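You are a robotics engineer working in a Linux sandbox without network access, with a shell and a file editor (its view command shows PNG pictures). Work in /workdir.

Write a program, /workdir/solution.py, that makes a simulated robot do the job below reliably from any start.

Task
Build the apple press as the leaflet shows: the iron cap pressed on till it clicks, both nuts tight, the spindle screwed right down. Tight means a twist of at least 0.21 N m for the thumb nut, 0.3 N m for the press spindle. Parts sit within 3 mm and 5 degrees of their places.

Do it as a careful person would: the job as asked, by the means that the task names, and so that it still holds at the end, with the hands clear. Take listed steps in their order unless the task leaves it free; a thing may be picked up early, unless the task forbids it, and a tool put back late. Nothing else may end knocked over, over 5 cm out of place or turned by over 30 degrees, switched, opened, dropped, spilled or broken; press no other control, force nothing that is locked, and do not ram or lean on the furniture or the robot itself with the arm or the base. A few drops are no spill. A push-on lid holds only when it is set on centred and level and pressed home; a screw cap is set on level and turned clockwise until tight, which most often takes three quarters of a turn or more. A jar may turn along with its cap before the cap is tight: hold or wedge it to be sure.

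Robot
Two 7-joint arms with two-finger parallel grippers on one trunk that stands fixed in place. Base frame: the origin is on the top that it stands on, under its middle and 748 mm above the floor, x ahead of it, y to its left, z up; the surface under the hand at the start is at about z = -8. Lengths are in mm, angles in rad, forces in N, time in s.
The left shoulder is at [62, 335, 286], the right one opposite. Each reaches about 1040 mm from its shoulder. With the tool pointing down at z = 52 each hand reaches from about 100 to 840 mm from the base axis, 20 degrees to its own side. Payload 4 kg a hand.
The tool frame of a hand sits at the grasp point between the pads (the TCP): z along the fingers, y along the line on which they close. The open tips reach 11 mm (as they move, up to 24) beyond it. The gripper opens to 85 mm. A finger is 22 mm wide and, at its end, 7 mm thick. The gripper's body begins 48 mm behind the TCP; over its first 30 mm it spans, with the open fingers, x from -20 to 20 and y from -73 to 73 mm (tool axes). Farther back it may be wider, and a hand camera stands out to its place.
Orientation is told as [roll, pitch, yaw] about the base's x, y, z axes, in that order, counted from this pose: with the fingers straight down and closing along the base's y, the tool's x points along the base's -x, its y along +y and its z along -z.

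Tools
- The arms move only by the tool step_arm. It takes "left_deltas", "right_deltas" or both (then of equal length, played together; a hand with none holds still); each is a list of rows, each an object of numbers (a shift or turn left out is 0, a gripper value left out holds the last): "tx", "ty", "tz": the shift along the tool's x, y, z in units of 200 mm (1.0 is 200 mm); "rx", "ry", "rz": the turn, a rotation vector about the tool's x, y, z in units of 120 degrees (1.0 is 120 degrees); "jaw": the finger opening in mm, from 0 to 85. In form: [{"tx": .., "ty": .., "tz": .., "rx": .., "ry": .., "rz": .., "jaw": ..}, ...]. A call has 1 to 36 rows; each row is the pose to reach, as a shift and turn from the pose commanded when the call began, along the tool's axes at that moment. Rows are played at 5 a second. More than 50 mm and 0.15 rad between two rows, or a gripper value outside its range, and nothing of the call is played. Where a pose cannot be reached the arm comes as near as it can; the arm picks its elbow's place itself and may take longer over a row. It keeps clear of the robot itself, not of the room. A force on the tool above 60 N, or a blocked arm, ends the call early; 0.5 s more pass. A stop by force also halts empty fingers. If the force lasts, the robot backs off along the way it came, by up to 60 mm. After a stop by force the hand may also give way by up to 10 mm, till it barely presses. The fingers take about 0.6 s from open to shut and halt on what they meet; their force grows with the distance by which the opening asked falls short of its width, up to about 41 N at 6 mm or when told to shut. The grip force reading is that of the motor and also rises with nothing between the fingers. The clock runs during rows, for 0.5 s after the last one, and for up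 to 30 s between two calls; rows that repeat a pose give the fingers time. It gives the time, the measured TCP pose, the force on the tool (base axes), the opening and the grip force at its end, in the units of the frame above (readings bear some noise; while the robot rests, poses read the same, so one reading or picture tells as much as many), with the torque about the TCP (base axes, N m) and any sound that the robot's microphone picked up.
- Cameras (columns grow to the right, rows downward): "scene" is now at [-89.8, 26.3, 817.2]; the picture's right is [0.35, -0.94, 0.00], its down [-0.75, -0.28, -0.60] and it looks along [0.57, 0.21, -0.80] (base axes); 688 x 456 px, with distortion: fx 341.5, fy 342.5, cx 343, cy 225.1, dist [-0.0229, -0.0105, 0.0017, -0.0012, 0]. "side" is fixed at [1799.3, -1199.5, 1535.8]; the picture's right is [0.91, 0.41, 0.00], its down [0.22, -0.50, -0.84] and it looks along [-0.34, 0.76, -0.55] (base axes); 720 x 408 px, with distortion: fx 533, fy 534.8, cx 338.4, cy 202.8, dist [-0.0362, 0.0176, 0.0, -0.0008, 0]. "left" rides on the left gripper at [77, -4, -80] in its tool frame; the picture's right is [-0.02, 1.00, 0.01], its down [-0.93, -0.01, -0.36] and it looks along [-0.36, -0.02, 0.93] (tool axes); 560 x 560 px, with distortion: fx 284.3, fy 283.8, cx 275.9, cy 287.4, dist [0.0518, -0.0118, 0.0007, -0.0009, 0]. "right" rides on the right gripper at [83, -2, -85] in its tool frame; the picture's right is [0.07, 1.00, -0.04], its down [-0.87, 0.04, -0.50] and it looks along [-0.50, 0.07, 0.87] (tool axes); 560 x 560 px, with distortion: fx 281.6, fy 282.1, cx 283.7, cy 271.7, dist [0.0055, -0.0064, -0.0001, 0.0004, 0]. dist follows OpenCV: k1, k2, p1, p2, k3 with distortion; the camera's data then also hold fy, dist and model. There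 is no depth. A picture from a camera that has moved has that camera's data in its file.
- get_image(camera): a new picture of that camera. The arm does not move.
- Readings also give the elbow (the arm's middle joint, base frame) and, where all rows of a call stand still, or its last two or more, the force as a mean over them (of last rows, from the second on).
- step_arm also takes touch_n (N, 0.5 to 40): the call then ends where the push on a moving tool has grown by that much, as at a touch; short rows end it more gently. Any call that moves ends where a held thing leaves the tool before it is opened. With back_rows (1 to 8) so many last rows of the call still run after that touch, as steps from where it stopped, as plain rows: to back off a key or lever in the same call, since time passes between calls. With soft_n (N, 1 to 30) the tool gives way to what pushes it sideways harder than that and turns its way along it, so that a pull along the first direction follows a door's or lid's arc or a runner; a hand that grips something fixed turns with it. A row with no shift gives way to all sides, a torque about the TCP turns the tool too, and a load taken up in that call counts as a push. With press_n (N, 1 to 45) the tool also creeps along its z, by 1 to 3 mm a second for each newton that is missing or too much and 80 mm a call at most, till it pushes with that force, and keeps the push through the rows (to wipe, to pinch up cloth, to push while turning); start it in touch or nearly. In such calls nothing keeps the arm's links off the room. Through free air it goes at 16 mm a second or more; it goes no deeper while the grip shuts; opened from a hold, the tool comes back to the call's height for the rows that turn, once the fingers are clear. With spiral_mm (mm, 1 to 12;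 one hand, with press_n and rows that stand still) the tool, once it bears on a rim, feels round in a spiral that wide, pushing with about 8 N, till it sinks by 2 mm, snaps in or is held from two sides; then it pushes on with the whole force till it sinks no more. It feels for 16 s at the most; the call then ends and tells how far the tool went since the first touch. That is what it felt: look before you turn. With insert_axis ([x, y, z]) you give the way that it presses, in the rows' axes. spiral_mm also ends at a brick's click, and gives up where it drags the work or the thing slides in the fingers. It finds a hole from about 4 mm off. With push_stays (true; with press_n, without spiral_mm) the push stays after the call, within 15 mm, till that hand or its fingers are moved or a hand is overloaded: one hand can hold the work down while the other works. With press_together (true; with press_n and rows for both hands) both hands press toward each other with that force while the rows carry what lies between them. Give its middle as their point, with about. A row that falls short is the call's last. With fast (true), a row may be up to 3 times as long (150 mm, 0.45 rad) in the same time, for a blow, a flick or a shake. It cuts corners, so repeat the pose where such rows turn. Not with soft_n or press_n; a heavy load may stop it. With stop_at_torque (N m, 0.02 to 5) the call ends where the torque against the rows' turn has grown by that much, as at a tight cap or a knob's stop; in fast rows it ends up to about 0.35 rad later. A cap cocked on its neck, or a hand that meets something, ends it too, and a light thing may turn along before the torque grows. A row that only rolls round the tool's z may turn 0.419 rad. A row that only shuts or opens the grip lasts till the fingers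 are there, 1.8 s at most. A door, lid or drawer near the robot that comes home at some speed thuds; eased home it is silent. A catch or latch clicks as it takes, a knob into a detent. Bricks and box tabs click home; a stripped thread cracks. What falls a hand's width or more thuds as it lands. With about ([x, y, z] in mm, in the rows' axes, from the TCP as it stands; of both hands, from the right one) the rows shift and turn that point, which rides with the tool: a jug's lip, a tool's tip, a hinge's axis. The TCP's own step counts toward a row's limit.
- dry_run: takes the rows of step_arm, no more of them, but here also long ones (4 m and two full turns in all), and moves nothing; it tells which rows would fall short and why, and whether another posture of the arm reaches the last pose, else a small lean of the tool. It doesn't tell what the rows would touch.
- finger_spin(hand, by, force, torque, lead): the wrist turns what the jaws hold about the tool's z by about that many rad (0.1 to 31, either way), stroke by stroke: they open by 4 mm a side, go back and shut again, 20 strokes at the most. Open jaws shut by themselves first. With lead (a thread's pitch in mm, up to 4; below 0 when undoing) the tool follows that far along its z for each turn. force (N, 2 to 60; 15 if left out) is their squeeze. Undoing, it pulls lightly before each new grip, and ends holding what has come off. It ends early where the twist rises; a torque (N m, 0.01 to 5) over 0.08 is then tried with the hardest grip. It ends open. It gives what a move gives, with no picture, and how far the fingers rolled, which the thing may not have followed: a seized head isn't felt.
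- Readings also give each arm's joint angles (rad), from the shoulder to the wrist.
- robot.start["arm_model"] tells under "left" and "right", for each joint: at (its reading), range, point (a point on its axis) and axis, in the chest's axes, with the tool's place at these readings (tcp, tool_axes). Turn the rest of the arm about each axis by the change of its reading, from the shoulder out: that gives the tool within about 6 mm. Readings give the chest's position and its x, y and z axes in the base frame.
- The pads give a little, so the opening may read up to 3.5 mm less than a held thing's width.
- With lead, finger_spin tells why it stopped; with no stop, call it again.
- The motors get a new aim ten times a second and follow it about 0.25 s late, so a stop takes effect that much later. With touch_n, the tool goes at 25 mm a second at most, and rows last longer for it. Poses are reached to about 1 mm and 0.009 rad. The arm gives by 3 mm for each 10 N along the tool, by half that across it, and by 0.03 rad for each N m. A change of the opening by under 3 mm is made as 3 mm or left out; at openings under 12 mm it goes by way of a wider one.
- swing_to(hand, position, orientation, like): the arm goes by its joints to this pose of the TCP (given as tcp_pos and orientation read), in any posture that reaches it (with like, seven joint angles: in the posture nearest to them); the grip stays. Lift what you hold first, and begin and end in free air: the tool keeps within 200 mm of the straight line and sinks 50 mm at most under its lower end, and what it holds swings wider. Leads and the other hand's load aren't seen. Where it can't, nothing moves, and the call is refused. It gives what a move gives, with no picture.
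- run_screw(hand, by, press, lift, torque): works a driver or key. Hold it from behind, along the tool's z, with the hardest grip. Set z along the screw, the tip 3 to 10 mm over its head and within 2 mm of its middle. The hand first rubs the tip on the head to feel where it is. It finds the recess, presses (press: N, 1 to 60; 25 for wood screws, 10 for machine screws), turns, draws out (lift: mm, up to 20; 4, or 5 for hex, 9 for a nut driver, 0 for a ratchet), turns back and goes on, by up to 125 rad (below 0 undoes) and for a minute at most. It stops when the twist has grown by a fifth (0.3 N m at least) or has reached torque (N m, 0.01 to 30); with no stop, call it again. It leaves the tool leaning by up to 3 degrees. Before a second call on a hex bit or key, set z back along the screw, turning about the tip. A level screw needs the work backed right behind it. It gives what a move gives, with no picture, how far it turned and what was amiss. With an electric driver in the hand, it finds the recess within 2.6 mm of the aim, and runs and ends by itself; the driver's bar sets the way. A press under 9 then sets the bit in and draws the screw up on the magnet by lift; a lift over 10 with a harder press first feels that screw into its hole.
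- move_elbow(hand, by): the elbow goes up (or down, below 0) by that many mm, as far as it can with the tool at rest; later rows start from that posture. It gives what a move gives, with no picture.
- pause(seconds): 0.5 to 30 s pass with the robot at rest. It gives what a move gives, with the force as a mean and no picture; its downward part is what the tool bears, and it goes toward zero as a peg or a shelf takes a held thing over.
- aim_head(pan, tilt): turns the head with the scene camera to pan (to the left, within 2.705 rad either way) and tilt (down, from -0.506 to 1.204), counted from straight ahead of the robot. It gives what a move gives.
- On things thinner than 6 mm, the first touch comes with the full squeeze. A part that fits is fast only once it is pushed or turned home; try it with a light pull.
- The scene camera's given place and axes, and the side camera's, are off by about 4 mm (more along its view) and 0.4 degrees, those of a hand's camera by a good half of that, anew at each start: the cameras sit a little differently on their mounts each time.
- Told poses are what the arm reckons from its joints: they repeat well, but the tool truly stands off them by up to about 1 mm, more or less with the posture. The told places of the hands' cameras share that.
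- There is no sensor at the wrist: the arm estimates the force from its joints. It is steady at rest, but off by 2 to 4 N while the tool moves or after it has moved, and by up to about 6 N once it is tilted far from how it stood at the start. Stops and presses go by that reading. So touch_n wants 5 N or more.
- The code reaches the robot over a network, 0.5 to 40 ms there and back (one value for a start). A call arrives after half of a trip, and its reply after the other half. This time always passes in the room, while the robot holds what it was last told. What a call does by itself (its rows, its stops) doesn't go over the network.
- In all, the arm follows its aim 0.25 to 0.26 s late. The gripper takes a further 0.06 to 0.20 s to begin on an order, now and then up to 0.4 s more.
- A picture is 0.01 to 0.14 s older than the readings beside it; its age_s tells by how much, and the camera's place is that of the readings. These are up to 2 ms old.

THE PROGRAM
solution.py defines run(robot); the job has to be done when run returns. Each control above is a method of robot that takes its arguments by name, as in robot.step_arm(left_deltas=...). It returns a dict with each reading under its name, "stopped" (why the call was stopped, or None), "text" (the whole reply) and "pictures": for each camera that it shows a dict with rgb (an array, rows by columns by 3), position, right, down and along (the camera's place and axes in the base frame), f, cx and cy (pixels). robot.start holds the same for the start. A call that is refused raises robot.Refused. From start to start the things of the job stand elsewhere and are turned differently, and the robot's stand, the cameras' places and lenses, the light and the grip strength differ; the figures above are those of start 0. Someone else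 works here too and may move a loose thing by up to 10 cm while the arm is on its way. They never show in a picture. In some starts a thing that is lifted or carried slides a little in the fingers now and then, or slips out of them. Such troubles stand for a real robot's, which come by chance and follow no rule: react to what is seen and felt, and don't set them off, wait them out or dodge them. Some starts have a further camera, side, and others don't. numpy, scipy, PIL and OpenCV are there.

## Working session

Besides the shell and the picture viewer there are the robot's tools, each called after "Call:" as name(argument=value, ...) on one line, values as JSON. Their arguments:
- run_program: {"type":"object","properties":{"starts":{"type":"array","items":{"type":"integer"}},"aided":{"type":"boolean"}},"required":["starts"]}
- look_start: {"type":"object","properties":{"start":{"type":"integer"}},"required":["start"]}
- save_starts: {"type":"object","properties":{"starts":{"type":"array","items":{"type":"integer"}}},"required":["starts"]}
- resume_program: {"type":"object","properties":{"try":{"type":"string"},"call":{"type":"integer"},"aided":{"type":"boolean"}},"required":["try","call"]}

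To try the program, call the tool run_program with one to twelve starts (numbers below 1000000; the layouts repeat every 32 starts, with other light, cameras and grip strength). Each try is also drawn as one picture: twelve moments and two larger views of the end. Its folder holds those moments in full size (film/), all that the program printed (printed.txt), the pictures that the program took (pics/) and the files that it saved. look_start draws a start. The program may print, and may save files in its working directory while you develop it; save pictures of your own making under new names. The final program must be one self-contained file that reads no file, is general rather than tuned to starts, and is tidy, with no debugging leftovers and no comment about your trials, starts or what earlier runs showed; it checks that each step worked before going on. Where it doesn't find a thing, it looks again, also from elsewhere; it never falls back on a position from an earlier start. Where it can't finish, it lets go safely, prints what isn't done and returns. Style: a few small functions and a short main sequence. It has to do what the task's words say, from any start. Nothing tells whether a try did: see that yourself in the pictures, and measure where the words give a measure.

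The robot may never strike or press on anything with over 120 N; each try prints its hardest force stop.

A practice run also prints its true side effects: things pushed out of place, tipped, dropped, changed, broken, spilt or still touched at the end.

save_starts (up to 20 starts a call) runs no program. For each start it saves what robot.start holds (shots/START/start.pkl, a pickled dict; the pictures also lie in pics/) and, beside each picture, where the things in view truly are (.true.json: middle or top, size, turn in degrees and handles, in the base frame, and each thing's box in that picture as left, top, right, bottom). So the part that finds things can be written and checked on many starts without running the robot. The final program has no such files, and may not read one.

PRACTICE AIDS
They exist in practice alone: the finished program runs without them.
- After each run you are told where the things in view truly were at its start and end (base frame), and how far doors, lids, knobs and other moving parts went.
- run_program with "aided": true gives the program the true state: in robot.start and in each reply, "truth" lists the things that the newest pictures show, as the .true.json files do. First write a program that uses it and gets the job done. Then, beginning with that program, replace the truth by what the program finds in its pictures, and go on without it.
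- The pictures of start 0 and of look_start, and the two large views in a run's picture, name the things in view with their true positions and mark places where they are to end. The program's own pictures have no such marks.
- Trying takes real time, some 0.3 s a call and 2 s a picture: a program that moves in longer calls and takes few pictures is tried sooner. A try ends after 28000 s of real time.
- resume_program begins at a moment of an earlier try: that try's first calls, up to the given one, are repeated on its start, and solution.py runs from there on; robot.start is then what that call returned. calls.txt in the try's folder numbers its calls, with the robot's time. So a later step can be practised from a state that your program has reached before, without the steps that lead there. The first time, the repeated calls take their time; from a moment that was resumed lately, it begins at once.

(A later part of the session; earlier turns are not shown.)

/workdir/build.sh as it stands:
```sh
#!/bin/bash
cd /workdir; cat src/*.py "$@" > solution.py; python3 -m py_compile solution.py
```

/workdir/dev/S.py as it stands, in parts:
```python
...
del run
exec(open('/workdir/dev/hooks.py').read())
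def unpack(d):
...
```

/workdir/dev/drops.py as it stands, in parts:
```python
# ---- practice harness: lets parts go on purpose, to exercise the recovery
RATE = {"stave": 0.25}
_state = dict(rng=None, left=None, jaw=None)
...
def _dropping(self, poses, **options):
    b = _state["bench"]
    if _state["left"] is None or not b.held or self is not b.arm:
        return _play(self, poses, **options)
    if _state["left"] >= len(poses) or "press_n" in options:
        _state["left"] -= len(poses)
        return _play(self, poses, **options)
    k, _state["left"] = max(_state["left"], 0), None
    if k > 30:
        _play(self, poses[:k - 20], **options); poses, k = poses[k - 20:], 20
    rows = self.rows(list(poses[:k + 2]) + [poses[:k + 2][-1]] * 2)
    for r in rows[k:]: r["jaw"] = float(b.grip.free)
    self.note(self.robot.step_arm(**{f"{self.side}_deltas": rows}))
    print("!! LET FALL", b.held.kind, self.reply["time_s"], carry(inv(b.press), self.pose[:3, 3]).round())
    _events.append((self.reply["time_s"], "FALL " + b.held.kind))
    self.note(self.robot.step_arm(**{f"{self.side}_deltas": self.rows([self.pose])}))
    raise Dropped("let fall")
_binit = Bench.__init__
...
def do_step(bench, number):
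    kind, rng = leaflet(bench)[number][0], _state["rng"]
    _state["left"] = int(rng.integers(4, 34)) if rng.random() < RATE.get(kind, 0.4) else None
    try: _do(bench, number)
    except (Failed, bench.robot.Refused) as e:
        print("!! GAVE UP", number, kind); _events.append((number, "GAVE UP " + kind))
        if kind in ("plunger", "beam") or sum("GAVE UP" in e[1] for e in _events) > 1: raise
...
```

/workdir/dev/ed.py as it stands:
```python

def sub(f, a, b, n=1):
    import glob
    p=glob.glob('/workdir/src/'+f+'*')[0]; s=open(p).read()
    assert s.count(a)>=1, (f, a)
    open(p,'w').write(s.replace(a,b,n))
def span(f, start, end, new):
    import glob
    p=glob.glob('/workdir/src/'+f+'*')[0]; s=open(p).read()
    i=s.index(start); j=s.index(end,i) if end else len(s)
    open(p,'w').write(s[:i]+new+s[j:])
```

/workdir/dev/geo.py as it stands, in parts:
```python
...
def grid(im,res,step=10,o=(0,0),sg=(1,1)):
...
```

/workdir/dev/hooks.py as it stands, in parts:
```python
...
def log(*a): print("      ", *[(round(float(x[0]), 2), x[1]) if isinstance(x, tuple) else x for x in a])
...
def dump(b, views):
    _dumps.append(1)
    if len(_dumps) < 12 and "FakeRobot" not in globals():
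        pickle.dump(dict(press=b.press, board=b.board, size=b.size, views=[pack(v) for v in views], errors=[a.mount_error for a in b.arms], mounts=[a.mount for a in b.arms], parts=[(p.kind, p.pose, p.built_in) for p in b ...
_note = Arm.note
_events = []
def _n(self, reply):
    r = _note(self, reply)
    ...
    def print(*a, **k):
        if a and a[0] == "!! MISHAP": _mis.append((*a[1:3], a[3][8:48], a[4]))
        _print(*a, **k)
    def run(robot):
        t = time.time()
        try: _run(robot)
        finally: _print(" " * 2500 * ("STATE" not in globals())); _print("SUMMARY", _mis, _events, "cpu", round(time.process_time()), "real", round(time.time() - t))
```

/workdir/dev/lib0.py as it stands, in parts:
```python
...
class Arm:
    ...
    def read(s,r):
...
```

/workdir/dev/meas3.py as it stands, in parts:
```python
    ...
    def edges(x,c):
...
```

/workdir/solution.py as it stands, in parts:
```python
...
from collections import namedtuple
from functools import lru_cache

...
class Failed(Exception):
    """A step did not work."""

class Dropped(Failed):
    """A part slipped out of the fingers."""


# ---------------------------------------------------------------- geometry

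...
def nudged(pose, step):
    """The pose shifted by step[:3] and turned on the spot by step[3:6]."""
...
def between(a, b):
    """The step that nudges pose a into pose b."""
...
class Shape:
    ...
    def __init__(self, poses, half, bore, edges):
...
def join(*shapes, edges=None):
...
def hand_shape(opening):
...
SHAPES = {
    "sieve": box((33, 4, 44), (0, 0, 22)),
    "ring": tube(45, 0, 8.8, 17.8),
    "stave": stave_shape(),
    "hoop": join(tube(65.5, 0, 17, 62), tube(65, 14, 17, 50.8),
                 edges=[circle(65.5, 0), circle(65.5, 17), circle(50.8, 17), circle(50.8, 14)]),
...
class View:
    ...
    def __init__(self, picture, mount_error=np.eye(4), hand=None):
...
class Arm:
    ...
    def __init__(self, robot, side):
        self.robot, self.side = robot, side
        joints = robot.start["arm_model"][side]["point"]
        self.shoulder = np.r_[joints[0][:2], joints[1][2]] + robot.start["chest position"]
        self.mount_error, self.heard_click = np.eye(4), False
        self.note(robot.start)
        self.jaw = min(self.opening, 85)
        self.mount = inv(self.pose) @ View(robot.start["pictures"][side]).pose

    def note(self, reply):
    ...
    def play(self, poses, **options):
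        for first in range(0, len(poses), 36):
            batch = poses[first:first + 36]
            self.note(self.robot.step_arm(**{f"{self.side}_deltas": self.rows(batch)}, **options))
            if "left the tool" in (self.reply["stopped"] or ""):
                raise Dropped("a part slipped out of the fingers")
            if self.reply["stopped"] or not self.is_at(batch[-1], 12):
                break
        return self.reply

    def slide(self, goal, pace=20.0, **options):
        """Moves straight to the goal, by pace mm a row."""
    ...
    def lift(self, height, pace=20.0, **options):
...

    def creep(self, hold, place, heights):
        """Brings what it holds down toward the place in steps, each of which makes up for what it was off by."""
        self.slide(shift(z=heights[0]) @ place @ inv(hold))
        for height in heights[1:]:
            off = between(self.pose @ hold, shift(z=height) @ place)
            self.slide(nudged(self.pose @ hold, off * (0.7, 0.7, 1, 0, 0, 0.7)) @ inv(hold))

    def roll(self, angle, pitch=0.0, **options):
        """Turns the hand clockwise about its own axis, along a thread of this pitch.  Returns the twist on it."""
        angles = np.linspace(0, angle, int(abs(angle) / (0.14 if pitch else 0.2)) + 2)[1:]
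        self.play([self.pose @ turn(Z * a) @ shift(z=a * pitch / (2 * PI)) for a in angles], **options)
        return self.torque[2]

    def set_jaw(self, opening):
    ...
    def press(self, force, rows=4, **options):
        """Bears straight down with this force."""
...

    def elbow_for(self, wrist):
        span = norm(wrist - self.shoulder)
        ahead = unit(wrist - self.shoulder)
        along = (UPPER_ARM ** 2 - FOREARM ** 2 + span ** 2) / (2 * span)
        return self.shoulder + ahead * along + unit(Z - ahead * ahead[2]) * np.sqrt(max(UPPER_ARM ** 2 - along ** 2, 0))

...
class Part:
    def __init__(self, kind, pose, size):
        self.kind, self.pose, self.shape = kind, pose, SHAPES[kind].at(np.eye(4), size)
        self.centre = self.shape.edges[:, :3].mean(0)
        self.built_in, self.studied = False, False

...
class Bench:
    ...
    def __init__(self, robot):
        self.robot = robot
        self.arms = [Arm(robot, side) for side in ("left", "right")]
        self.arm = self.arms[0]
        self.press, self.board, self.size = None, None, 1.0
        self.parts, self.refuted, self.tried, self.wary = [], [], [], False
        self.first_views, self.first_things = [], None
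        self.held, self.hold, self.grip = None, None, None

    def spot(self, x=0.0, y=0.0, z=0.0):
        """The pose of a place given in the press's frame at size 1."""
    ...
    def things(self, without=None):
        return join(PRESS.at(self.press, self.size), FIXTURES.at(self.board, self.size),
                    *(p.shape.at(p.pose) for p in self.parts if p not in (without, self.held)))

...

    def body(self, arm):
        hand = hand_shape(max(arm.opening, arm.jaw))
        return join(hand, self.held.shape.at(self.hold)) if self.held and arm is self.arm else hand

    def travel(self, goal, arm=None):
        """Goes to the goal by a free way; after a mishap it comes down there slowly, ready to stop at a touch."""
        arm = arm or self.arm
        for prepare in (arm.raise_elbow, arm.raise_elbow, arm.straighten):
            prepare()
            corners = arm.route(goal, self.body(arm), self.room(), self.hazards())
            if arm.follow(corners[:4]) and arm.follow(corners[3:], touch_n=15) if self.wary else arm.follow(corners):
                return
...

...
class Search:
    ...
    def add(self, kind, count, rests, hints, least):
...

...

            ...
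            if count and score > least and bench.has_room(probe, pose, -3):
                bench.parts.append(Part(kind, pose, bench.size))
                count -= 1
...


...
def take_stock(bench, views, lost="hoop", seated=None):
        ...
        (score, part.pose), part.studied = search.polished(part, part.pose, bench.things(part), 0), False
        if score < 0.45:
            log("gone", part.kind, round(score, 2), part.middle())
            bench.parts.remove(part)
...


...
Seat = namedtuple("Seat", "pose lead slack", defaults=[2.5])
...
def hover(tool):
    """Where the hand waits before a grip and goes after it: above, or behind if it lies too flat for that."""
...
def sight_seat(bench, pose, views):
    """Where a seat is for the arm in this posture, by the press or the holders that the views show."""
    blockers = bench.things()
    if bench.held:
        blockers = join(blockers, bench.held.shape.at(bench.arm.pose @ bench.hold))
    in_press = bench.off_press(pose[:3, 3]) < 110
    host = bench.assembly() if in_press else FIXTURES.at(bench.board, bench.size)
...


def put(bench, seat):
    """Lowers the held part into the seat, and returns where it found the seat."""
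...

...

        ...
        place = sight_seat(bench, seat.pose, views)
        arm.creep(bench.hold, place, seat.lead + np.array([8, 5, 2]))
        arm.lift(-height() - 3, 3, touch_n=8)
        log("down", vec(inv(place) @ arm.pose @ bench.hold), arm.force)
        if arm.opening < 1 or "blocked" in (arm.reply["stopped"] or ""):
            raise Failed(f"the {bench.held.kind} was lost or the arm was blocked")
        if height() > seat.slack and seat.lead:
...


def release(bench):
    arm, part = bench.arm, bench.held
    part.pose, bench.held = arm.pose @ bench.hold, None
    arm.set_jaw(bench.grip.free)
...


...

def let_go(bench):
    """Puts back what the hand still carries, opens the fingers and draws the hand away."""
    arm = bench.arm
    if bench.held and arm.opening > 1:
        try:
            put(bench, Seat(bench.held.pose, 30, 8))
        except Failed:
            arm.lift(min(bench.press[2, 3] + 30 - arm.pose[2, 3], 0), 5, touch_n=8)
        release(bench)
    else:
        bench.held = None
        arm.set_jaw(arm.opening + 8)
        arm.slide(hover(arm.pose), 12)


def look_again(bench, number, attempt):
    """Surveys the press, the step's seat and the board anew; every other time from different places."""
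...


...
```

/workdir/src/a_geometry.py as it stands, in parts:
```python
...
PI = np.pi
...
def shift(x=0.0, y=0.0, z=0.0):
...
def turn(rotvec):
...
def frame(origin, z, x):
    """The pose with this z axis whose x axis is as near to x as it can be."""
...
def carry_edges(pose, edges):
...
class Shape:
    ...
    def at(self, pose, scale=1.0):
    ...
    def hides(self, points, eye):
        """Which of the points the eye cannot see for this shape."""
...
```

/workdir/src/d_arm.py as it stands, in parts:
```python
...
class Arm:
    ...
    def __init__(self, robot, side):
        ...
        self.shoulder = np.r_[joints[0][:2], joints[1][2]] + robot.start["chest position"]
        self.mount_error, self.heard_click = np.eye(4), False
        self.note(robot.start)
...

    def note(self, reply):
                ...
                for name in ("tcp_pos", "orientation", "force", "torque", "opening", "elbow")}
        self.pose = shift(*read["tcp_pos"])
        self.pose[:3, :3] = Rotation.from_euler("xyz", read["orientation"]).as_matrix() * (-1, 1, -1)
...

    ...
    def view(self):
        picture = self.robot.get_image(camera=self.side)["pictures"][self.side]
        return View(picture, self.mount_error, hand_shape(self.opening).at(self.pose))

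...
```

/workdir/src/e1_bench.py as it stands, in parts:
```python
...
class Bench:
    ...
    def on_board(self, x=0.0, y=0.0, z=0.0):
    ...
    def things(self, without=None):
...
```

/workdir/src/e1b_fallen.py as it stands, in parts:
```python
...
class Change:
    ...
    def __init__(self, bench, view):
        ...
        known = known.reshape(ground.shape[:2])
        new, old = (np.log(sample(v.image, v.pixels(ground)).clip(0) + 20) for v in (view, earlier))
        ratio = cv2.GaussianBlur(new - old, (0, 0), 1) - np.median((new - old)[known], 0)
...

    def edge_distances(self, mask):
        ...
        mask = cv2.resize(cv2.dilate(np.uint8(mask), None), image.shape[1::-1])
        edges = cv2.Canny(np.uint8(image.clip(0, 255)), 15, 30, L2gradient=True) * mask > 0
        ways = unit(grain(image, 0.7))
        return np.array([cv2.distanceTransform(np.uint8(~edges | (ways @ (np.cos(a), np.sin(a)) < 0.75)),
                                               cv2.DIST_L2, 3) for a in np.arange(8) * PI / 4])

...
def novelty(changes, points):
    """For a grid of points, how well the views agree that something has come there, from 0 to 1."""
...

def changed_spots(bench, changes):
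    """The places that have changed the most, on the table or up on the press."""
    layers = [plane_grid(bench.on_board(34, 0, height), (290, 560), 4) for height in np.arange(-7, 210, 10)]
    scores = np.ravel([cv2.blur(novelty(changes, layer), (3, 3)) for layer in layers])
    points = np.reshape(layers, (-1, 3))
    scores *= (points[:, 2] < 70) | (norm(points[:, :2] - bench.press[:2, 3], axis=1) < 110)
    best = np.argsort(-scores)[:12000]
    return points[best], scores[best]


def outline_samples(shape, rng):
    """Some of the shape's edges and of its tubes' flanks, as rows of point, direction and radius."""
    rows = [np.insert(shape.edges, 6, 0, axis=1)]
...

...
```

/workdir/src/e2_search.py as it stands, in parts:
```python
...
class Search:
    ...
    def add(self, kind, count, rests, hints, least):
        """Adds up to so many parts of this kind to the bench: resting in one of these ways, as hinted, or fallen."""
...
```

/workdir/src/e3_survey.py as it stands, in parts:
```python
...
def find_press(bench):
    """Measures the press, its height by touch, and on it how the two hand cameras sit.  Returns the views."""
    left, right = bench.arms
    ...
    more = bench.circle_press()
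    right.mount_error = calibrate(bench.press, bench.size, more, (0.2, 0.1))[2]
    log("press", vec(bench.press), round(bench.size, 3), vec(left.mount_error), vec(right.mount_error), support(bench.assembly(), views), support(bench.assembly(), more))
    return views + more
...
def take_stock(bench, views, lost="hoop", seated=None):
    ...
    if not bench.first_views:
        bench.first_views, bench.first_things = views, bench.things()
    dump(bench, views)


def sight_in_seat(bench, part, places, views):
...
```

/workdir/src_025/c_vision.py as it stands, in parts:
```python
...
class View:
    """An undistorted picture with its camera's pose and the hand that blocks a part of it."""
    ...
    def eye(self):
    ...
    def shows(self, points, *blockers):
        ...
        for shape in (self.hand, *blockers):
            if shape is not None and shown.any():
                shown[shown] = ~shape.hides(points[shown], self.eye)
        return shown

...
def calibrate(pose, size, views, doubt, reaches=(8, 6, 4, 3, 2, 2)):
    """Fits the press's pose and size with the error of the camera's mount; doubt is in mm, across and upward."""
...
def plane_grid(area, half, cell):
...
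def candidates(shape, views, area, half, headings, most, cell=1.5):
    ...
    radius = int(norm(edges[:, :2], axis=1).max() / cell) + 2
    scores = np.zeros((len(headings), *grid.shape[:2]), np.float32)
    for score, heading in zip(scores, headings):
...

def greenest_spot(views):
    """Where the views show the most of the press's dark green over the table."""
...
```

```bash
cd /workdir/dev && python3 - <<'E'
from ed import *
sub('d_','self.mount_error, self.heard_click = np.eye(4), False','self.mount_error, self.offset, self.heard_click = np.eye(4), np.zeros(3), False')
sub('d_','self.pose = shift(*read["tcp_pos"])','self.pose = shift(*read["tcp_pos"] + self.offset)')
sub('d_','''        return View(picture, self.mount_error''','''        picture["position"] = picture["position"] + self.offset
        return View(picture, self.mount_error''')
sub('e3_','''    right.mount_error = calibrate(bench.press, bench.size, more, (0.2, 0.1))[2]
''','''    seen, _, right.mount_error = calibrate(bench.press, bench.size, more, (0.2, 0.1))
    right.offset = (bench.press - seen)[:3, 3]
    for thing in (right, *more):
        thing.pose = shift(*right.offset) @ thing.pose
''')
sub('e3_','and on it how the two hand cameras sit.  Returns the views.','and on it the errors of the cameras and arms.  Returns the views.')
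sub('c_','''            if shape is not None and shown.any():
                shown[shown] = ~shape.hides(points[shown], self.eye)''','''            if shape is not None and shown.any():
                for some in np.array_split(np.flatnonzero(shown), len(points) // 2000 + 1):
                    shown[some] = ~shape.hides(points[some], self.eye)''')
span('c_','    scores = np.zeros((len(headings)','def greenest','''    best, best_heading = np.zeros((2, *grid.shape[:2]), np.float32)
    for heading in headings:
        score = 0
        for level, field in fields.items():
            turned = carry_edges(turn(Z * heading), edges[levels == level])
            columns, rows = (np.round(turned[:, :2] / cell).astype(int) + radius).T
            angles = 2 * np.arctan2(turned[:, 4], turned[:, 3])
            for channel, weights in enumerate((np.cos(angles), np.sin(angles))):
                kernel = np.zeros((2 * radius + 1,) * 2, np.float32)
                np.add.at(kernel, (rows, columns), weights / len(edges))
                score += cv2.filter2D(field[..., channel], -1, kernel, borderType=cv2.BORDER_CONSTANT)
        best, best_heading = np.maximum(score, best), np.where(score > best, heading, best_heading)
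    peaks = np.argwhere(best == cv2.dilate(best, np.ones((7, 7), np.uint8)))
    peaks = peaks[np.argsort(-best[tuple(peaks.T)])[:most]]
    return [(best[r, c], frame(grid[r, c], Z, area[:3, 0]) @ turn(Z * best_heading[r, c])) for r, c in peaks]


''')
sub('e1b','''        return np.array([cv2.distanceTransform(np.uint8(~edges | (ways @ (np.cos(a), np.sin(a)) < 0.75)),
                                               cv2.DIST_L2, 3) for a in np.arange(8) * PI / 4])''','''        return np.float16([cv2.distanceTransform(np.uint8(~edges | (ways @ (np.cos(a), np.sin(a)) < 0.75)),
                                                 cv2.DIST_L2, 3) for a in np.arange(8) * PI / 4])''')
E
python3 t35.py; cut -c1-170 ../runs/026_start102/printed.txt | grep -a -v "host\| at \| shut \|elbow" | sed -n 18,150p
```

```text
start 95 MB [0, 0] 1
loaded 239 MB [135, 140] 1
changes 287 MB [162, 184] 4
spots 354 MB [162, 249] 4
colour 354 MB [162, 191] 5
tumbled 354 MB [162, 209] 8
guesses 354 MB [162, 199] 12
guesses beam 354 MB [162, 201] 24
       found cap 0.54 1.0 [705. 312.  14.] [ 0. -0.  1.]
       found nut 0.5 1.0 [671.   5.  13.] [-0. -0.  1.]
       found nut 0.4 1.0 [679. 103.  13.] [0. 0. 1.]
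       found spindle 0.38 1.0 [551. 375.  17.] [-0.06  1.    0.08]
       found sieve 0.41 1.0 [655. 190.  28.] [-0. -0.  1.]
== sieve left 0 0 0.0 True
       pregrasp [ 0.23 -1.96  0.   -0.1   0.01 -0.46] (0.69, 84)
       hold [ 0.36  0.02 -0.21  0.07 -0.09 -0.01] 0.8
       down [ 0.28  0.21  0.75  0.04  0.03 -0.13] [-2.   2.7  4.6]
       seated [ 0.02  0.27  0.26  0.04 -0.05 -0.5 ] 0.77
== ring left 0 0 0.7 True
       pregrasp [ 1.95  0.54  0.02 -0.05 -0.01 -0.  ] (0.83, 146)
       hold [-0.5   0.22 -0.47  0.09  0.39 -0.  ] 0.81
       down [-0.36 -0.67 -0.68  0.27  0.09  0.15] [0.2 2.  4.4]
       seated [ 0.44 -2.26 -0.29  0.17 -0.08 -0.01] 0.88
== stave left 0 0 0.0 True
       pregrasp [-0.35 -1.79  0.03 -0.03 -0.1  -0.65] (0.75, 91)
  ** 241.6 heard: thud
!! LET FALL stave 241.6 [ -15. -148.  322.]
!! MISHAP 2 1 Dropped('let fall') 242.7 []
       in seat? [-0.09  0.09  0.26 -0.27 -0.32 -2.5 ] 0.15
       gone spindle 0.41 [554.06 376.06  16.85]
       found spindle 0.42 1.0 [554. 376.  17.] [-0.06  1.    0.08]
== stave right 0 0 0.0 True
       pregrasp [0.39 1.67 0.01 0.2  0.04 0.15] (0.67, 89)
       hold [ 0.64 -0.01  0.27 -0.03  0.01  0.07] 0.77
       down [ 0.62 -0.24  0.64 -0.03 -0.24  0.02] [-3.1 -1.6  6.5]
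       seated [-0.24  0.3   0.45 -0.1  -0.03  0.03] 0.68
== stave right 0 0 0.0 True
       pregrasp [-0.13  1.2   0.01  0.02  0.02  0.49] (0.68, 78)
       hold [ 0.64  0.2  -0.17 -0.09  0.52 -0.03] 0.62
!! LET FALL stave 358.2 [-42.  31. 159.]
!! MISHAP 3 1 Dropped('let fall') 359.5 []
       in seat? [-0.01 -0.3   0.13 -0.29 -0.4  -0.57] 0.62
       gone stave 0.08 [581.69 -76.14  62.06]
       gone spindle 0.4 [551.02 375.15  16.97]
       found spindle 0.4 1.0 [551. 375.  17.] [-0.06  1.    0.08]
       seated [ 0.  0.  0.  0.  0. -0.] 0.0
       seated [-0.08  0.01  0.12 -0.28 -0.25  0.84] 0.63
== stave right 0 0 0.0 True
       pregrasp [ 0.28  0.15  0.01  0.11 -0.01  1.75] (0.76, 113)
  ** 470.6 heard: thud
!! LET FALL stave 470.6 [  27. -153.  347.]
!! MISHAP 4 1 Dropped('let fall') 472.0 []
       in seat? [ 0.4   0.05 -0.12  0.08  0.01  0.14] 0.17
       gone stave 0.08 [ 567.21 -108.55   61.95]
       gone spindle 0.41 [551.17 375.1   16.8 ]
       found stave 0.48 1 [580. -17.  11.] [0. 1. 0.]
       found spindle 0.41 1.0 [551. 375.  17.] [-0.06  1.    0.08]
       studied [581. -16.  11.] [-0.  1.  0.] 0.44
== stave right 0 0 0.0 True
       pregrasp [ 0.47  0.47  0.01  0.04 -0.02  0.66] (0.63, 84)
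       hold [0.5  0.15 0.13 0.06 0.25 0.01] 0.75
       down [-0.07  0.21  0.35  0.23  0.08 -0.2 ] [-0.4 -1.7  4.7]
       seated [-0.01 -0.3   0.58 -0.18 -0.12  0.17] 0.74
== stave right 0 0 0.0 True
       pregrasp [0.43 0.76 0.01 0.21 0.02 0.72] (0.58, 72)
  ** 656.0 heard: thud
!! LET FALL stave 656.0 [ -14. -104.  346.]
!! MISHAP 5 1 Dropped('let fall') 657.3 []
       in seat? [ 0.3   0.98  1.17 -0.6   0.13  0.76] 0.12
       gone stave 0.12 [ 484.6  -168.29   61.89]
       gone spindle 0.39 [551.33 374.81  16.89]
       found stave 0.52 1 [517. -29.  61.] [-0.   -0.2   0.98]
       found spindle 0.39 1.0 [551. 375.  17.] [-0.06  1.    0.08]
       studied [581. -17.  11.] [0. 1. 0.] 0.48
== stave right 0 0 0.0 True
       pregrasp [-0.14 -0.22  0.01  0.01  0.04  1.08] (0.56, 78)
       hold [ 0.12 -0.01 -0.25  0.06 -0.04 -0.05] 0.63
       down [-0.01  0.01  0.05  0.18  0.16 -0.15] [-1.1  0.   5.2]
       seated [-0.19  0.66  0.51  0.21 -0.29 -0.09] 0.54
== stave right 0 0 0.0 True
       pregrasp [ 0.18  0.35  0.01 -0.06  0.04  1.11] (0.55, 78)
  ** 874.8 heard: thud
!! LET FALL stave 874.8 [-16. -57. 347.]
!! MISHAP 6 1 Dropped('let fall') 875.9 []
       in seat? [ 0.12 -0.24 -0.01  0.34  0.22 -1.25] 0.12
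       gone stave 0.11 [ 485.97 -209.89   61.91]
       gone spindle 0.39 [551.27 374.96  16.87]
       found stave 0.54 1 [514.  32.  86.] [ 0.    0.32 -0.95]
       found spindle 0.39 1.0 [551. 375.  17.] [-0.06  1.    0.08]
       studied [581. -16.  11.] [0. 1. 0.] 0.47
       studied [513.  32.  87.] [ 0.    0.32 -0.95] 0.49
== stave right 19 0 0.0 True
       pregrasp [ 0.44 -0.2   0.01 -0.22  0.01 -0.41] (0.61, 76)
       hold [ 0.63  0.32 -1.36 -0.16 -0.37  0.07] 0.78
       down [-0.72 -0.57  1.52 -0.01  0.03 -0.12] [-1.2 -1.1  5.3]
       seated [ 0.06  0.17  0.83 -0.18  0.17 -0.27] 0.76
== stave right 0 0 0.0 True
       pregrasp [-0.33 -0.16  0.01  0.04  0.03  2.12] (0.66, 96)
       hold [ 0.46  0.19  4.76 -0.07  0.19  0.04] 0.74
!! LET FALL stave 1119.9 [ 17.  49. 158.]
!! MISHAP 7 1 Dropped('let fall') 1121.2 []
       in seat? [ 0.18  0.56 -0.68  2.59 -0.16 -0.66] 0.59
       gone stave 0.07 [ 574.49 -210.09   61.99]
       gone spindle 0.39 [551.46 374.95  16.92]
       found spindle 0.39 1.0 [551. 375.  17.] [-0.06  1.    0.08]
       seated [ 0. -0.  0.  0.  0. -0.] 0.0
       seated [-0.48  0.72  0.11  2.67 -0.01 -1.06] 0.58
       studied [581. -17.  11.] [0. 1. 0.] 0.45
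== stave right 0 0 0.0 True
       pregrasp [ 0.28  0.61  0.    0.09 -0.01  0.79] (0.67, 78)
       hold [ 0.49 -0.2  -0.24 -0.15  0.19 -0.  ] 0.69
       down [-0.94 -0.29  0.49 -0.02  0.08  0.35] [-0.8 -1.6  4.2]
       seated [ 0.25  0.07  0.66 -0.1   0.44 -0.32] 0.67
== stave right 0 0 0.0 True
       pregrasp [-0.54 -0.1  -0.    0.06  0.02  0.84] (0.62, 78)
       hold [0.69 0.24 0.02 0.   0.91 0.01] 0.63
       down [ 0.54 -0.4   1.07  0.18  0.01  0.14] [-2.2 -1.1  6.6]
       seated [ 0.07  0.17  0.28  0.26 -0.01 -0.13] 0.68
== stave left 19 30 2.2 False
       pregrasp [ 1.22  1.28  0.22  0.24 -0.15  0.19] (0.61, 53)
       hold [ 0.35 -0.11 -0.61 -0.26 -0.24 -0.03] 0.74
       down [ 0.33 -0.04 -2.74 -0.28 -0.14  0.12] [1.  1.  0.1]
       studied [ 486. -211.   62.] [-0.    0.07  1.  ] 0.54
== stave left 4 0 0.0 True
       pregrasp [ 0.05 -0.3   0.02 -0.1   0.08  0.87] (0.7, 93)
       hold [ 0.69 -0.16 -0.6   0.04  0.43 -0.13] 0.75
       down [-0.79 -0.25  0.79 -0.04  0.14 -0.06] [-1.8  2.1  7. ]
       seated [ 0.05  0.2   0.56 -0.05 -0.06  0.3 ] 0.79
== stave left 45 45 8.8 False
       pregrasp [-1.42 -0.17 -0.49 -0.07  0.1   0.  ] (0.68, 84)
  ** 1467.9 heard: thud
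!! LET FALL stave 1467.9 [  49. -125.  233.]
!! MISHAP 11 1 Dropped('let fall') 1469.3 []
       in seat? [ 0.12 -0.8  -0.38 -0.01 -0.32  0.19] 0.22
       gone stave 0.33 [579.76 -16.9   11.03]
       gone spindle 0.41 [553.48 376.05  17.13]
       found stave 0.53 1 [579. -16.  11.] [-0.  1. -0.]
       found spindle 0.41 1.0 [553. 376.  17.] [-0.06  1.    0.08]
       studied [578. -16.  11.] [ 0.  1. -0.] 0.52
== stave left 45 45 7.6 False
       pregrasp [ 0.47  0.11  0.1   0.06 -0.09  0.  ] (0.64, 92)
```

```bash
cd /workdir/dev && python3 - <<'E'
from ed import *
span('e1b','def changed_spots','def outline_samples','''def changed_spots(bench, changes):
    """The places that have changed the most, on the table or up on the press, and how much."""
    spots = np.zeros((0, 4))
    for height in np.arange(-7, 210, 10):
        low = height < 70
        layer = plane_grid(bench.on_board(34 * low, 0, height), (290, 560) if low else (110, 120), 4)
        spots = np.r_[spots, np.dstack([layer, cv2.blur(novelty(changes, layer), (3, 3))]).reshape(-1, 4)]
        spots = spots[np.argsort(-spots[:, 3])[:12000]]
    return spots[:, :3], spots[:, 3]


''')
sub('e1b','.clip(0) + 20)','.clip(0) + 20.0)')
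sub('e3_','''        bench.first_views, bench.first_things = views, bench.things()
''','''        bench.first_views, bench.first_things = views, bench.things()
        for view in views:
            view.image = cv2.convertScaleAbs(view.image)
''')
sub('e1b','np.uint8(image.clip(0, 255))','cv2.convertScaleAbs(image)')
E
python3 t35.py; cut -c1-170 ../runs/026_start102/printed.txt | grep -a -v "host\| at \| shut \|elbow\|spindle 0" | sed -n '140,$p' | cut -c1-150
```

```text
start 95 MB [0, 0] 1
loaded 238 MB [135, 140] 1
changes 289 MB [162, 184] 4
spots 290 MB [162, 166] 4
colour 298 MB [162, 191] 5
tumbled 325 MB [162, 209] 8
guesses 325 MB [162, 199] 12
guesses beam 325 MB [162, 201] 24
       pregrasp [-0.13  1.23 -0.   -0.01 -0.01  0.44] (0.62, 77)
       hold [0.05 0.09 0.3  0.   0.42 0.02] 0.74
       down [-0.3  -0.82 -0.24 -0.12  0.3   0.02] [-2.2 -1.7  2.2]
       seated [ 0.   -0.13  0.36  0.05 -0.03  0.52] 0.78
== hoop right 10 0 0.0 True
       pregrasp [ 0.03 -0.57  0.09 -0.03 -0.34 -0.6 ] (0.74, 201)
!! LET FALL hoop 1748.7 [-186.  185.  144.]
!! MISHAP 12 1 Dropped('let fall') 1749.9 []
       in seat? [-0.82 -0.42 -1.23 -2.09 -1.34 -0.08] 0.21
       gone nut 0.45 [677.15 102.23  12.5 ]
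       found nut 0.44 1.0 [677. 102.  13.] [0. 0. 1.]
== hoop right 10 0 0.0 True
       pregrasp [ 0.49  0.5  -0.15  0.39 -0.24  1.2 ] (0.72, 197)
       hold [-3.21  0.32 -0.47 -0.35 -0.27 -0.  ] 0.74
       down [ 1.4   0.26  3.99  0.03 -0.24  0.11] [-0.9 -3.2  6.9]
       seated [ 0.9   0.54 -0.81 -0.15  0.35 -0.01] 0.77
== plunger left 0 0 0.0 True
       pregrasp [ 2.25  1.13  0.15 -0.09 -0.15  0.01] (0.69, 189)
  ** 1892.3 heard: thud
!! LET FALL plunger 1892.3 [ -6. 222. 343.]
!! MISHAP 13 1 Dropped('let fall') 1893.7 []
       in seat? [ 0.13 -0.17 -0.6   0.38  0.93  0.01] 0.25
       gone plunger 0.06 [425.25 451.5   31.18]
       found plunger 0.68 1 [482. 321.  33.] [-0. -0.  1.]
== plunger left 0 0 0.0 True
       pregrasp [ 0.14  0.25 -0.1   0.05  0.2  -0.  ] (0.67, 190)
       hold [-0.41  0.4   0.37 -0.28  0.25  0.  ] 0.73
       down [ 0.11 -0.06 -0.68 -0.11 -0.02  0.09] [0.  0.7 2.3]
       seated [-0.25  0.25  0.41 -0.04  0.13 -0.  ] 0.68
== cap left 0 0 0.0 True
       pregrasp [ 0.09  0.1  -0.05  0.01  0.05  0.  ] (0.68, 74)
!! LET FALL cap 2048.2 [ -1.   0. 187.]
!! MISHAP 14 1 Dropped('let fall') 2049.6 []
       in seat? [-0.41  0.01 -0.31 -0.78 -0.5  -0.01] 0.22
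       gone cap 0.02 [702.85 309.57  13.76]
       found cap 0.2 0.56 [564. 143.  14.] [0. 0. 1.]
!! MISHAP 14 2 Failed('the cap cannot be gripped where it lies') 2113.7 []
       in seat? [ 0.06  0.16 -0.38  0.15 -0.46 -0.  ] 0.16
       gone cap 0.1 [563.4  142.74  13.8 ]
       found cap 0.22 1 [616.  88.  14.] [-0. -0.  1.]
== cap left 15 15 4.3 True
       pregrasp [ 0.99  1.04 -0.    0.   -0.02  0.01] (0.14, 48)
!! MISHAP 14 3 Failed('the cap is no longer where it was') 2246.4 []
       in seat? [-0.12  0.33 -0.35 -0.01 -0.82  0.01] 0.17
       gone cap 0.14 [612.94  88.    13.89]
       found cap 0.31 0.98 [612.  86.  17.] [-0.14 -0.06  0.99]
!! MISHAP 14 4 Failed('the cap cannot be gripped where it lies') 2312.5 []
       in seat? [ 0.13  0.05 -0.64 -0.22 -0.94 -0.  ] 0.18
       gone cap 0.08 [613.14  85.75  13.93]
       found cap 0.25 0.59 [522. 176.  14.] [0. 0. 1.]
== cap left 45 45 1.7 True
       pregrasp [-1.57  1.62 -0.02 -0.03 -0.01 -0.06] (0.29, 40)
!! MISHAP 14 5 Failed('the cap is no longer where it was') 2445.1 []
!! GAVE UP 14 cap
== beam right 0 0 0.0 True
       pregrasp [ 0.55  2.   -0.27 -0.03  0.21  0.17] (0.72, 174)
       hold [ 0.02 -0.26  0.89 -0.01 -0.04  0.29] 0.66
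       down [ 0.18 -0.72 -0.42 -0.16  0.36  0.07] [-1.1 -3.5  2.2]
       seated [ 0.1   0.05 -0.85  0.18  0.3   0.16] 0.67
== nut left 0 0 0.0 True
       pregrasp [-0.28 -0.   -0.01 -0.    0.01 -0.  ] (0.63, 89)
  ** 2513.1 heard: thud
!! LET FALL nut 2513.1 [113.  37. 259.]
!! MISHAP 16 1 Dropped('let fall') 2514.4 []
       in seat? [-0.02 -0.33  8.13  0.25 -0.25 -0.  ] 0.15
       gone nut 0.03 [677.68 106.17  12.57]
       gone cap 0.1 [522.74 176.2   13.8 ]
       found nut 0.55 1 [644. 122.  13.] [ 0. -0.  1.]
== nut left 0 0 0.0 True
       pregrasp [-0.02 -0.09  0.01  0.02  0.02  0.  ] (0.6, 89)
       hold [-0.91 -0.07 -0.9  -0.01  0.11  0.  ] 0.7
       down [ 0.22  0.12 -1.9  -0.2   0.42  0.  ] [-1.6  0.   2.7]
== nut left 0 0 0.0 True
       pregrasp [-0.3  -0.1   0.   -0.01  0.01  0.  ] (0.58, 90)
       hold [0.42 0.1  2.26 0.01 0.86 0.  ] 0.62
       down [-0.04  1.14 -1.2   0.13 -0.16 -0.07] [-2.3  1.9  4.4]
       studied [554. 380.  17.] [-0.06  1.    0.08] 0.37
== spindle left 3 85 3.0 True
       pregrasp [ 1.74 -2.32  0.25 -2.23 -1.08 -1.09] (0.51, 138)
!! LET FALL spindle 2745.5 [-28.   6. 275.]
!! MISHAP 18 1 Dropped('let fall') 2746.9 []
  ** 2748.2 heard: thud
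       in seat? [ 0.2  -0.02 21.66  0.44  0.38 72.01] 0.21
       studied [ 486. -124.   37.] [0.41 0.9  0.14] 0.48
== spindle left 6 85 1.7 True
       pregrasp [-0.69  0.32 -0.03  0.25  0.56 -0.78] (0.5, 150)
       hold [-0.38 -0.04  1.63  1.2  -0.18  0.03] 0.58
       down [-0.21 -0.05  1.36 -0.43  0.06 -0.41] [1.3 0.8 1.8]
The press is built.
                                                                                                                                                      
SUMMARY [(2, 1, "'let fall')", 242.7), (3, 1, "'let fall')", 359.5), (4, 1, "'let fall')", 472.0), (5, 1, "'let fall')", 657.3), (6, 1, "'let fall')",
```

```bash
cd /workdir/dev && python3 - <<'E'
from ed import *
sub('a_','''

class Dropped(Failed):
    """A part slipped out of the fingers."""
''','')
sub('d_','''            if "left the tool" in (self.reply["stopped"] or ""):
                raise Dropped("a part slipped out of the fingers")
''','''            if self.held and (self.opening < 1 or "left the tool" in (self.reply["stopped"] or "")):
                part, self.held = self.held, None
                raise Failed(f"the {part.kind} slipped out of the fingers")
''')
sub('d_','''        self.note(robot.start)
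''','''        self.held, self.hold, self.grip = None, None, None
        self.note(robot.start)
''')
span('d_','    def creep','    def roll','''    def creep(self, place, heights):
        """Brings what it holds down toward the place in steps, each of which makes up for what it was off by."""
        self.slide(shift(z=heights[0]) @ place @ inv(self.hold))
        for height in heights[1:]:
            off = between(self.pose @ self.hold, shift(z=height) @ place)
            self.slide(nudged(self.pose @ self.hold, off * (0.7, 0.7, 1, 0, 0, 0.7)) @ inv(self.hold))

''')
sub('d_','''    def elbow_for''','''    def body(self):
        """The hand with what it holds."""
        hand = hand_shape(max(self.opening, self.jaw))
        return join(hand, self.held.shape.at(self.hold)) if self.held else hand

    def elbow_for''')
sub('e1_','''        self.held, self.hold, self.grip = None, None, None
''','')
span('e1_','    def body(self, arm)','    def travel','')
sub('e1_','self.body(arm)','arm.body()',5)
sub('e1_','(without, self.held)','(without, self.arm.held)')
sub('f2_','arm.creep(bench.hold, place','arm.creep(place')
span('f2_','    blockers = bench.things()\n','    in_press','''    arm, blockers = bench.arm, bench.things()
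    if arm.held:
        blockers = join(blockers, arm.held.shape.at(arm.pose @ arm.hold))
''')
sub('f2_','''        if arm.opening < 1 or "blocked" in (arm.reply["stopped"] or ""):
            raise Failed(f"the {bench.held.kind} was lost or the arm was blocked")''','''        if "blocked" in (arm.reply["stopped"] or ""):
            raise Failed("the arm was blocked")''')
for a in ('held','hold','grip'): sub('f2_','bench.'+a,'arm.'+a,99)
sub('f2_','''def release(bench):
    arm, part = bench.arm, arm.held
    part.pose, arm.held = arm.pose @ arm.hold, None''','''def release(arm):
    arm.held.pose, arm.held = arm.pose @ arm.hold, None''')
sub('g_','        release(bench)\n        if last','        release(bench.arm)\n        if last')
span('g_','def let_go','def look_again','''def let_go(bench):
    """Puts what the hand still carries back, or else down where it is, and draws the open hand away."""
    arm = bench.arm
    with suppress(Failed):
        if arm.held:
            put(bench, Seat(arm.held.pose, 30, 8))
            return release(arm)
    with suppress(Failed):
        if arm.held:
            arm.lift(min(bench.press[2, 3] + 30 - arm.pose[2, 3], 0), 5, touch_n=8)
            return release(arm)
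    arm.set_jaw(arm.opening + 8)
    arm.slide(hover(arm.pose), 12)


''')
sub('a_','from functools import lru_cache','from contextlib import suppress\nfrom functools import lru_cache')
sub('e1_','''    def __init__(self, kind, pose, size):
        self.kind, self.pose, self.shape = kind, pose, SHAPES[kind].at(np.eye(4), size)''','''    def __init__(self, kind, pose, size, score=1.0):
        self.kind, self.pose, self.score, self.shape = kind, pose, score, SHAPES[kind].at(np.eye(4), size)''')
sub('e2_','Part(kind, pose, bench.size))','Part(kind, pose, bench.size, score))')
sub('e3_','if score < 0.45:\n            log("gone"','if score < np.clip(0.8 * part.score, 0.33, 0.45):\n            log("gone"')
s=open('drops.py').read()
s=s.replace('not b.held or self is not b.arm','not self.held').replace('b.grip','self.grip').replace('b.held','self.held').replace('    raise Dropped("let fall")','    self.held = None\n    raise Failed("let fall")').replace('RATE = {"stave": 0.25}','RATE = {"stave": 0.17}').replace('RATE.get(kind, 0.4)','RATE.get(kind, 0.35)')
open('drops.py','w').write(s)
s=open('hooks.py').read()
s=s.replace('if a and a[0] == "!! MISHAP":','if a and a[0] == "!! MISHAP" and "let fall" not in a[3]:').replace('"real", round(time.time() - t))','"real", round(time.time() - t), "MB", __import__("resource").getrusage(0).ru_maxrss // 1024)')
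s=s.replace('''else f"survey{len(_dumps)}.pkl", "wb"))
''','''else f"survey{len(_dumps)}.pkl", "wb"))
        for v in views: del v.picture
        print("   [survey%d]" % len(_dumps))
''')
open('hooks.py','w').write(s)
E
cd .. && ./build.sh dev/hooks.py dev/drops.py && python3 -m pyflakes solution.py 2>/dev/null | head; grep -n "bench.h[eo]ld\|bench.grip\|self.body" solution.py; cd dev; timeout 500 python3 t27.py 025_start52:2 026_start102:4
```

```text
025_start52:2 n=19 74s
       gone spindle 0.43 [546.62 587.87  11.13]
       found stave 0.66 1 [498. 330.  42.] [-0.82  0.01 -0.58]
       found spindle 0.43 1.0 [547. 588.  11.] [-0.06  0.99  0.08]
026_start102:4 n=19 89s
       gone spindle 0.41 [551.17 375.1   16.8 ]
       found stave 0.48 1 [580. -17.  11.] [0. 1. 0.]
       found spindle 0.41 1.0 [551. 375.  17.] [-0.06  1.    0.08]
```

Call:
run_program(starts=[101,103,104,105,107,108,109,110,111,112,113,114])

```text
start 101: the program crashed; ended at 176 s after 68 calls; force stops 0; side effects: press sieve is still touched; picture: runs/027_start101/film.png
truly, at the start (base frame, mm): oak stave middle [732.0, -265.0, 58.0], turned -56.0 degrees; oak stave middle [720.0, -222.0, 58.0], turned -50.0 degrees; oak stave middle [692.0, -189.0, 58.0], turned -50.0 degrees; oak stave middle [664.0, -156.0, 58.0], turned -50.0 degrees; oak stave middle [621.0, -142.0, 58.0], turned -43.0 degrees; oak stave middle [684.0, -291.0, 58.0], turned -37.0 degrees; oak stave middle [640.0, -306.0, 58.0], turned 134.0 degrees; oak stave middle [597.0, -263.0, 58.0], turned -65.0 degrees; oak stave middle [572.0, -227.0, 58.0], turned -55.0 degrees; oak stave middle [562.0, -187.0, 58.0], turned -50.0 degrees; drain ring middle [419.0, 205.0, 9.0], turned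 20.0 degrees; spout sieve middle [523.0, 113.0, 25.0], turned -63.0 degrees; basket hoop middle [287.0, 81.0, 12.0], turned -94.0 degrees; wooden plunger middle [181.0, 216.0, 56.0], turned -20.0 degrees; cross beam middle [820.0, -222.0, 15.0], turned 121.0 degrees; iron cap middle [439.0, 281.0, 11.0], turned -81.0 degrees
truly, at the end (base frame, mm): oak stave middle [732.0, -265.0, 58.0], turned -56.0 degrees; oak stave middle [720.0, -222.0, 58.0], turned -50.0 degrees; oak stave middle [692.0, -189.0, 58.0], turned -50.0 degrees; oak stave middle [664.0, -156.0, 58.0], turned -50.0 degrees; oak stave middle [621.0, -142.0, 58.0], turned -43.0 degrees; oak stave middle [684.0, -291.0, 58.0], turned -37.0 degrees; oak stave middle [640.0, -306.0, 58.0], turned 134.0 degrees; oak stave middle [597.0, -263.0, 58.0], turned -65.0 degrees; oak stave middle [572.0, -227.0, 58.0], turned -55.0 degrees; oak stave middle [562.0, -187.0, 58.0], turned -50.0 degrees; drain ring middle [419.0, 205.0, 9.0], turned 20.0 degrees; spout sieve middle [550.0, 11.0, 83.0], turned -50.0 degrees; basket hoop middle [287.0, 81.0, 12.0], turned -94.0 degrees; wooden plunger middle [181.0, 216.0, 56.0], turned -20.0 degrees; cross beam middle [820.0, -222.0, 15.0], turned 121.0 degrees; iron cap middle [439.0, 281.0, 11.0], turned -81.0 degrees
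                                                                                                                                                                                                                                                                                                                                                                                                                                                                                                                                                                                                                                                                                                                                                                                                                                                                                                                                                                                                                                                                                                                                                                                                       
SUMMARY [] [] cpu 148 real 740 MB 240
Traceback (most recent call last):
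  File "solution.py", line 1785, in run
    try: _run(robot)
         ~~~~^^^^^^^
  File "solution.py", line 1735, in run
    do_step(bench, done)
    ~~~~~~~^^^^^^^^^^^^^
  File "solution.py", line 1820, in do_step
    try: _do(bench, number)
         ~~~^^^^^^^^^^^^^^^
  File "solution.py", line 1722, in do_step
    return build_in(bench, number)
  File "solution.py", line 1681, in build_in
    part = bench.part_in(kind, seat.pose) or bring(bench, kind, seat._replace(pose=mouth(kind, seat.pose)))
                                             ~~~~~^^^^^^^^^^^^^^^^^^^^^^^^^^^^^^^^^^^^^^^^^^^^^^^^^^^^^^^^^
  File "solution.py", line 1670, in bring
    place = put(bench, move.seat)
  File "solution.py", line 1473, in put
    sight_hold(bench, views, trust)
    ~~~~~~~~~~^^^^^^^^^^^^^^^^^^^^^
  File "solution.py", line 1437, in sight_hold
    arm, part, pads = bench.arm, arm.held, bench.arm.pose @ shift(z=14)
                                 ^^^
UnboundLocalError: cannot access local variable 'arm' where it is not associated with a value

start 103: the program crashed; ended at 190 s after 75 calls; force stops 0; side effects: press sieve is still touched; picture: runs/027_start103/film.png
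truly, at the start (base frame, mm): oak stave middle [564.0, -105.0, 61.0], turned -86.0 degrees; oak stave middle [561.0, -60.0, 61.0], turned 92.0 degrees; oak stave middle [558.0, -15.0, 61.0], turned -86.0 degrees; oak stave middle [529.0, 17.0, 61.0], turned -106.0 degrees; oak stave middle [552.0, 75.0, 61.0], turned -86.0 degrees; oak stave middle [445.0, -108.0, 61.0], turned -84.0 degrees; oak stave middle [434.0, -54.0, 61.0], turned -82.0 degrees; oak stave middle [480.0, -5.0, 61.0], turned -84.0 degrees; oak stave middle [453.0, 23.0, 61.0], turned -86.0 degrees; oak stave middle [450.0, 68.0, 61.0], turned -86.0 degrees; drain ring middle [634.0, 456.0, 10.0], turned 158.0 degrees; spout sieve middle [638.0, 363.0, 27.0], turned -92.0 degrees; basket hoop middle [298.0, 490.0, 10.0], turned -4.0 degrees; wooden plunger middle [396.0, 668.0, 56.0], turned 75.0 degrees; cross beam middle [644.0, -26.0, 16.0], turned -99.0 degrees; iron cap middle [579.0, 610.0, 13.0], turned 0.0 degrees
truly, at the end (base frame, mm): oak stave middle [564.0, -105.0, 61.0], turned -86.0 degrees; oak stave middle [561.0, -60.0, 61.0], turned 92.0 degrees; oak stave middle [558.0, -15.0, 61.0], turned -86.0 degrees; oak stave middle [529.0, 17.0, 61.0], turned -106.0 degrees; oak stave middle [552.0, 75.0, 61.0], turned -86.0 degrees; oak stave middle [445.0, -108.0, 61.0], turned -84.0 degrees; oak stave middle [434.0, -54.0, 61.0], turned -82.0 degrees; oak stave middle [480.0, -5.0, 61.0], turned -84.0 degrees; oak stave middle [453.0, 23.0, 61.0], turned -86.0 degrees; oak stave middle [450.0, 68.0, 61.0], turned -86.0 degrees; drain ring middle [634.0, 456.0, 10.0], turned 158.0 degrees; spout sieve middle [564.0, 241.0, 87.0], turned -86.0 degrees; basket hoop middle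 [298.0, 490.0, 10.0], turned -4.0 degrees; wooden plunger middle [396.0, 668.0, 56.0], turned 75.0 degrees; cross beam middle [644.0, -26.0, 16.0], turned -99.0 degrees; iron cap middle [579.0, 610.0, 13.0], turned 0.0 degrees
                                                                                                                                                                                                                                                                                                                                                                                                                                                                                                                                                                                                                                                                                                                                                                                                                                                                                                                                                                                                                                                                                                                                                                                                       
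SUMMARY [] [] cpu 121 real 728 MB 241
Traceback (most recent call last):
  File "solution.py", line 1785, in run
    try: _run(robot)
         ~~~~^^^^^^^
  File "solution.py", line 1735, in run
    do_step(bench, done)
    ~~~~~~~^^^^^^^^^^^^^
  File "solution.py", line 1820, in do_step
    try: _do(bench, number)
         ~~~^^^^^^^^^^^^^^^
  File "solution.py", line 1722, in do_step
    return build_in(bench, number)
  File "solution.py", line 1681, in build_in
    part = bench.part_in(kind, seat.pose) or bring(bench, kind, seat._replace(pose=mouth(kind, seat.pose)))
                                             ~~~~~^^^^^^^^^^^^^^^^^^^^^^^^^^^^^^^^^^^^^^^^^^^^^^^^^^^^^^^^^
  File "solution.py", line 1670, in bring
    place = put(bench, move.seat)
  File "solution.py", line 1473, in put
    sight_hold(bench, views, trust)
    ~~~~~~~~~~^^^^^^^^^^^^^^^^^^^^^
  File "solution.py", line 1437, in sight_hold
    arm, part, pads = bench.arm, arm.held, bench.arm.pose @ shift(z=14)
                                 ^^^
UnboundLocalError: cannot access local variable 'arm' where it is not associated with a value

start 104: the program crashed; ended at 162 s after 65 calls; force stops 0; side effects: press sieve is still touched; picture: runs/027_start104/film.png
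truly, at the start (base frame, mm): oak stave middle [615.0, -122.0, 60.0], turned -83.0 degrees; oak stave middle [599.0, -86.0, 60.0], turned -94.0 degrees; oak stave middle [603.0, -41.0, 60.0], turned -99.0 degrees; oak stave middle [588.0, 4.0, 60.0], turned -84.0 degrees; oak stave middle [610.0, 48.0, 60.0], turned -94.0 degrees; oak stave middle [511.0, -120.0, 60.0], turned -92.0 degrees; oak stave middle [497.0, -78.0, 60.0], turned -94.0 degrees; oak stave middle [501.0, -33.0, 60.0], turned 88.0 degrees; oak stave middle [488.0, 16.0, 60.0], turned -93.0 degrees; oak stave middle [508.0, 56.0, 60.0], turned -99.0 degrees; drain ring middle [715.0, 511.0, 9.0], turned -83.0 degrees; spout sieve middle [708.0, 321.0, 26.0], turned -104.0 degrees; basket hoop middle [464.0, 457.0, 13.0], turned 125.0 degrees; wooden plunger middle [529.0, 608.0, 61.0], turned 81.0 degrees; cross beam middle [692.0, -73.0, 15.0], turned -107.0 degrees; iron cap middle [695.0, 593.0, 12.0], turned -143.0 degrees
truly, at the end (base frame, mm): oak stave middle [615.0, -122.0, 60.0], turned -83.0 degrees; oak stave middle [599.0, -86.0, 60.0], turned -94.0 degrees; oak stave middle [603.0, -41.0, 60.0], turned -99.0 degrees; oak stave middle [588.0, 4.0, 60.0], turned -84.0 degrees; oak stave middle [610.0, 48.0, 60.0], turned -94.0 degrees; oak stave middle [511.0, -120.0, 60.0], turned -92.0 degrees; oak stave middle [497.0, -78.0, 60.0], turned -94.0 degrees; oak stave middle [501.0, -33.0, 60.0], turned 88.0 degrees; oak stave middle [488.0, 16.0, 60.0], turned -93.0 degrees; oak stave middle [508.0, 56.0, 60.0], turned -99.0 degrees; drain ring middle [715.0, 511.0, 9.0], turned -83.0 degrees; spout sieve middle [644.0, 211.0, 85.0], turned -94.0 degrees; basket hoop middle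 [464.0, 457.0, 13.0], turned 125.0 degrees; wooden plunger middle [529.0, 608.0, 61.0], turned 81.0 degrees; cross beam middle [692.0, -73.0, 15.0], turned -107.0 degrees; iron cap middle [695.0, 593.0, 12.0], turned -143.0 degrees
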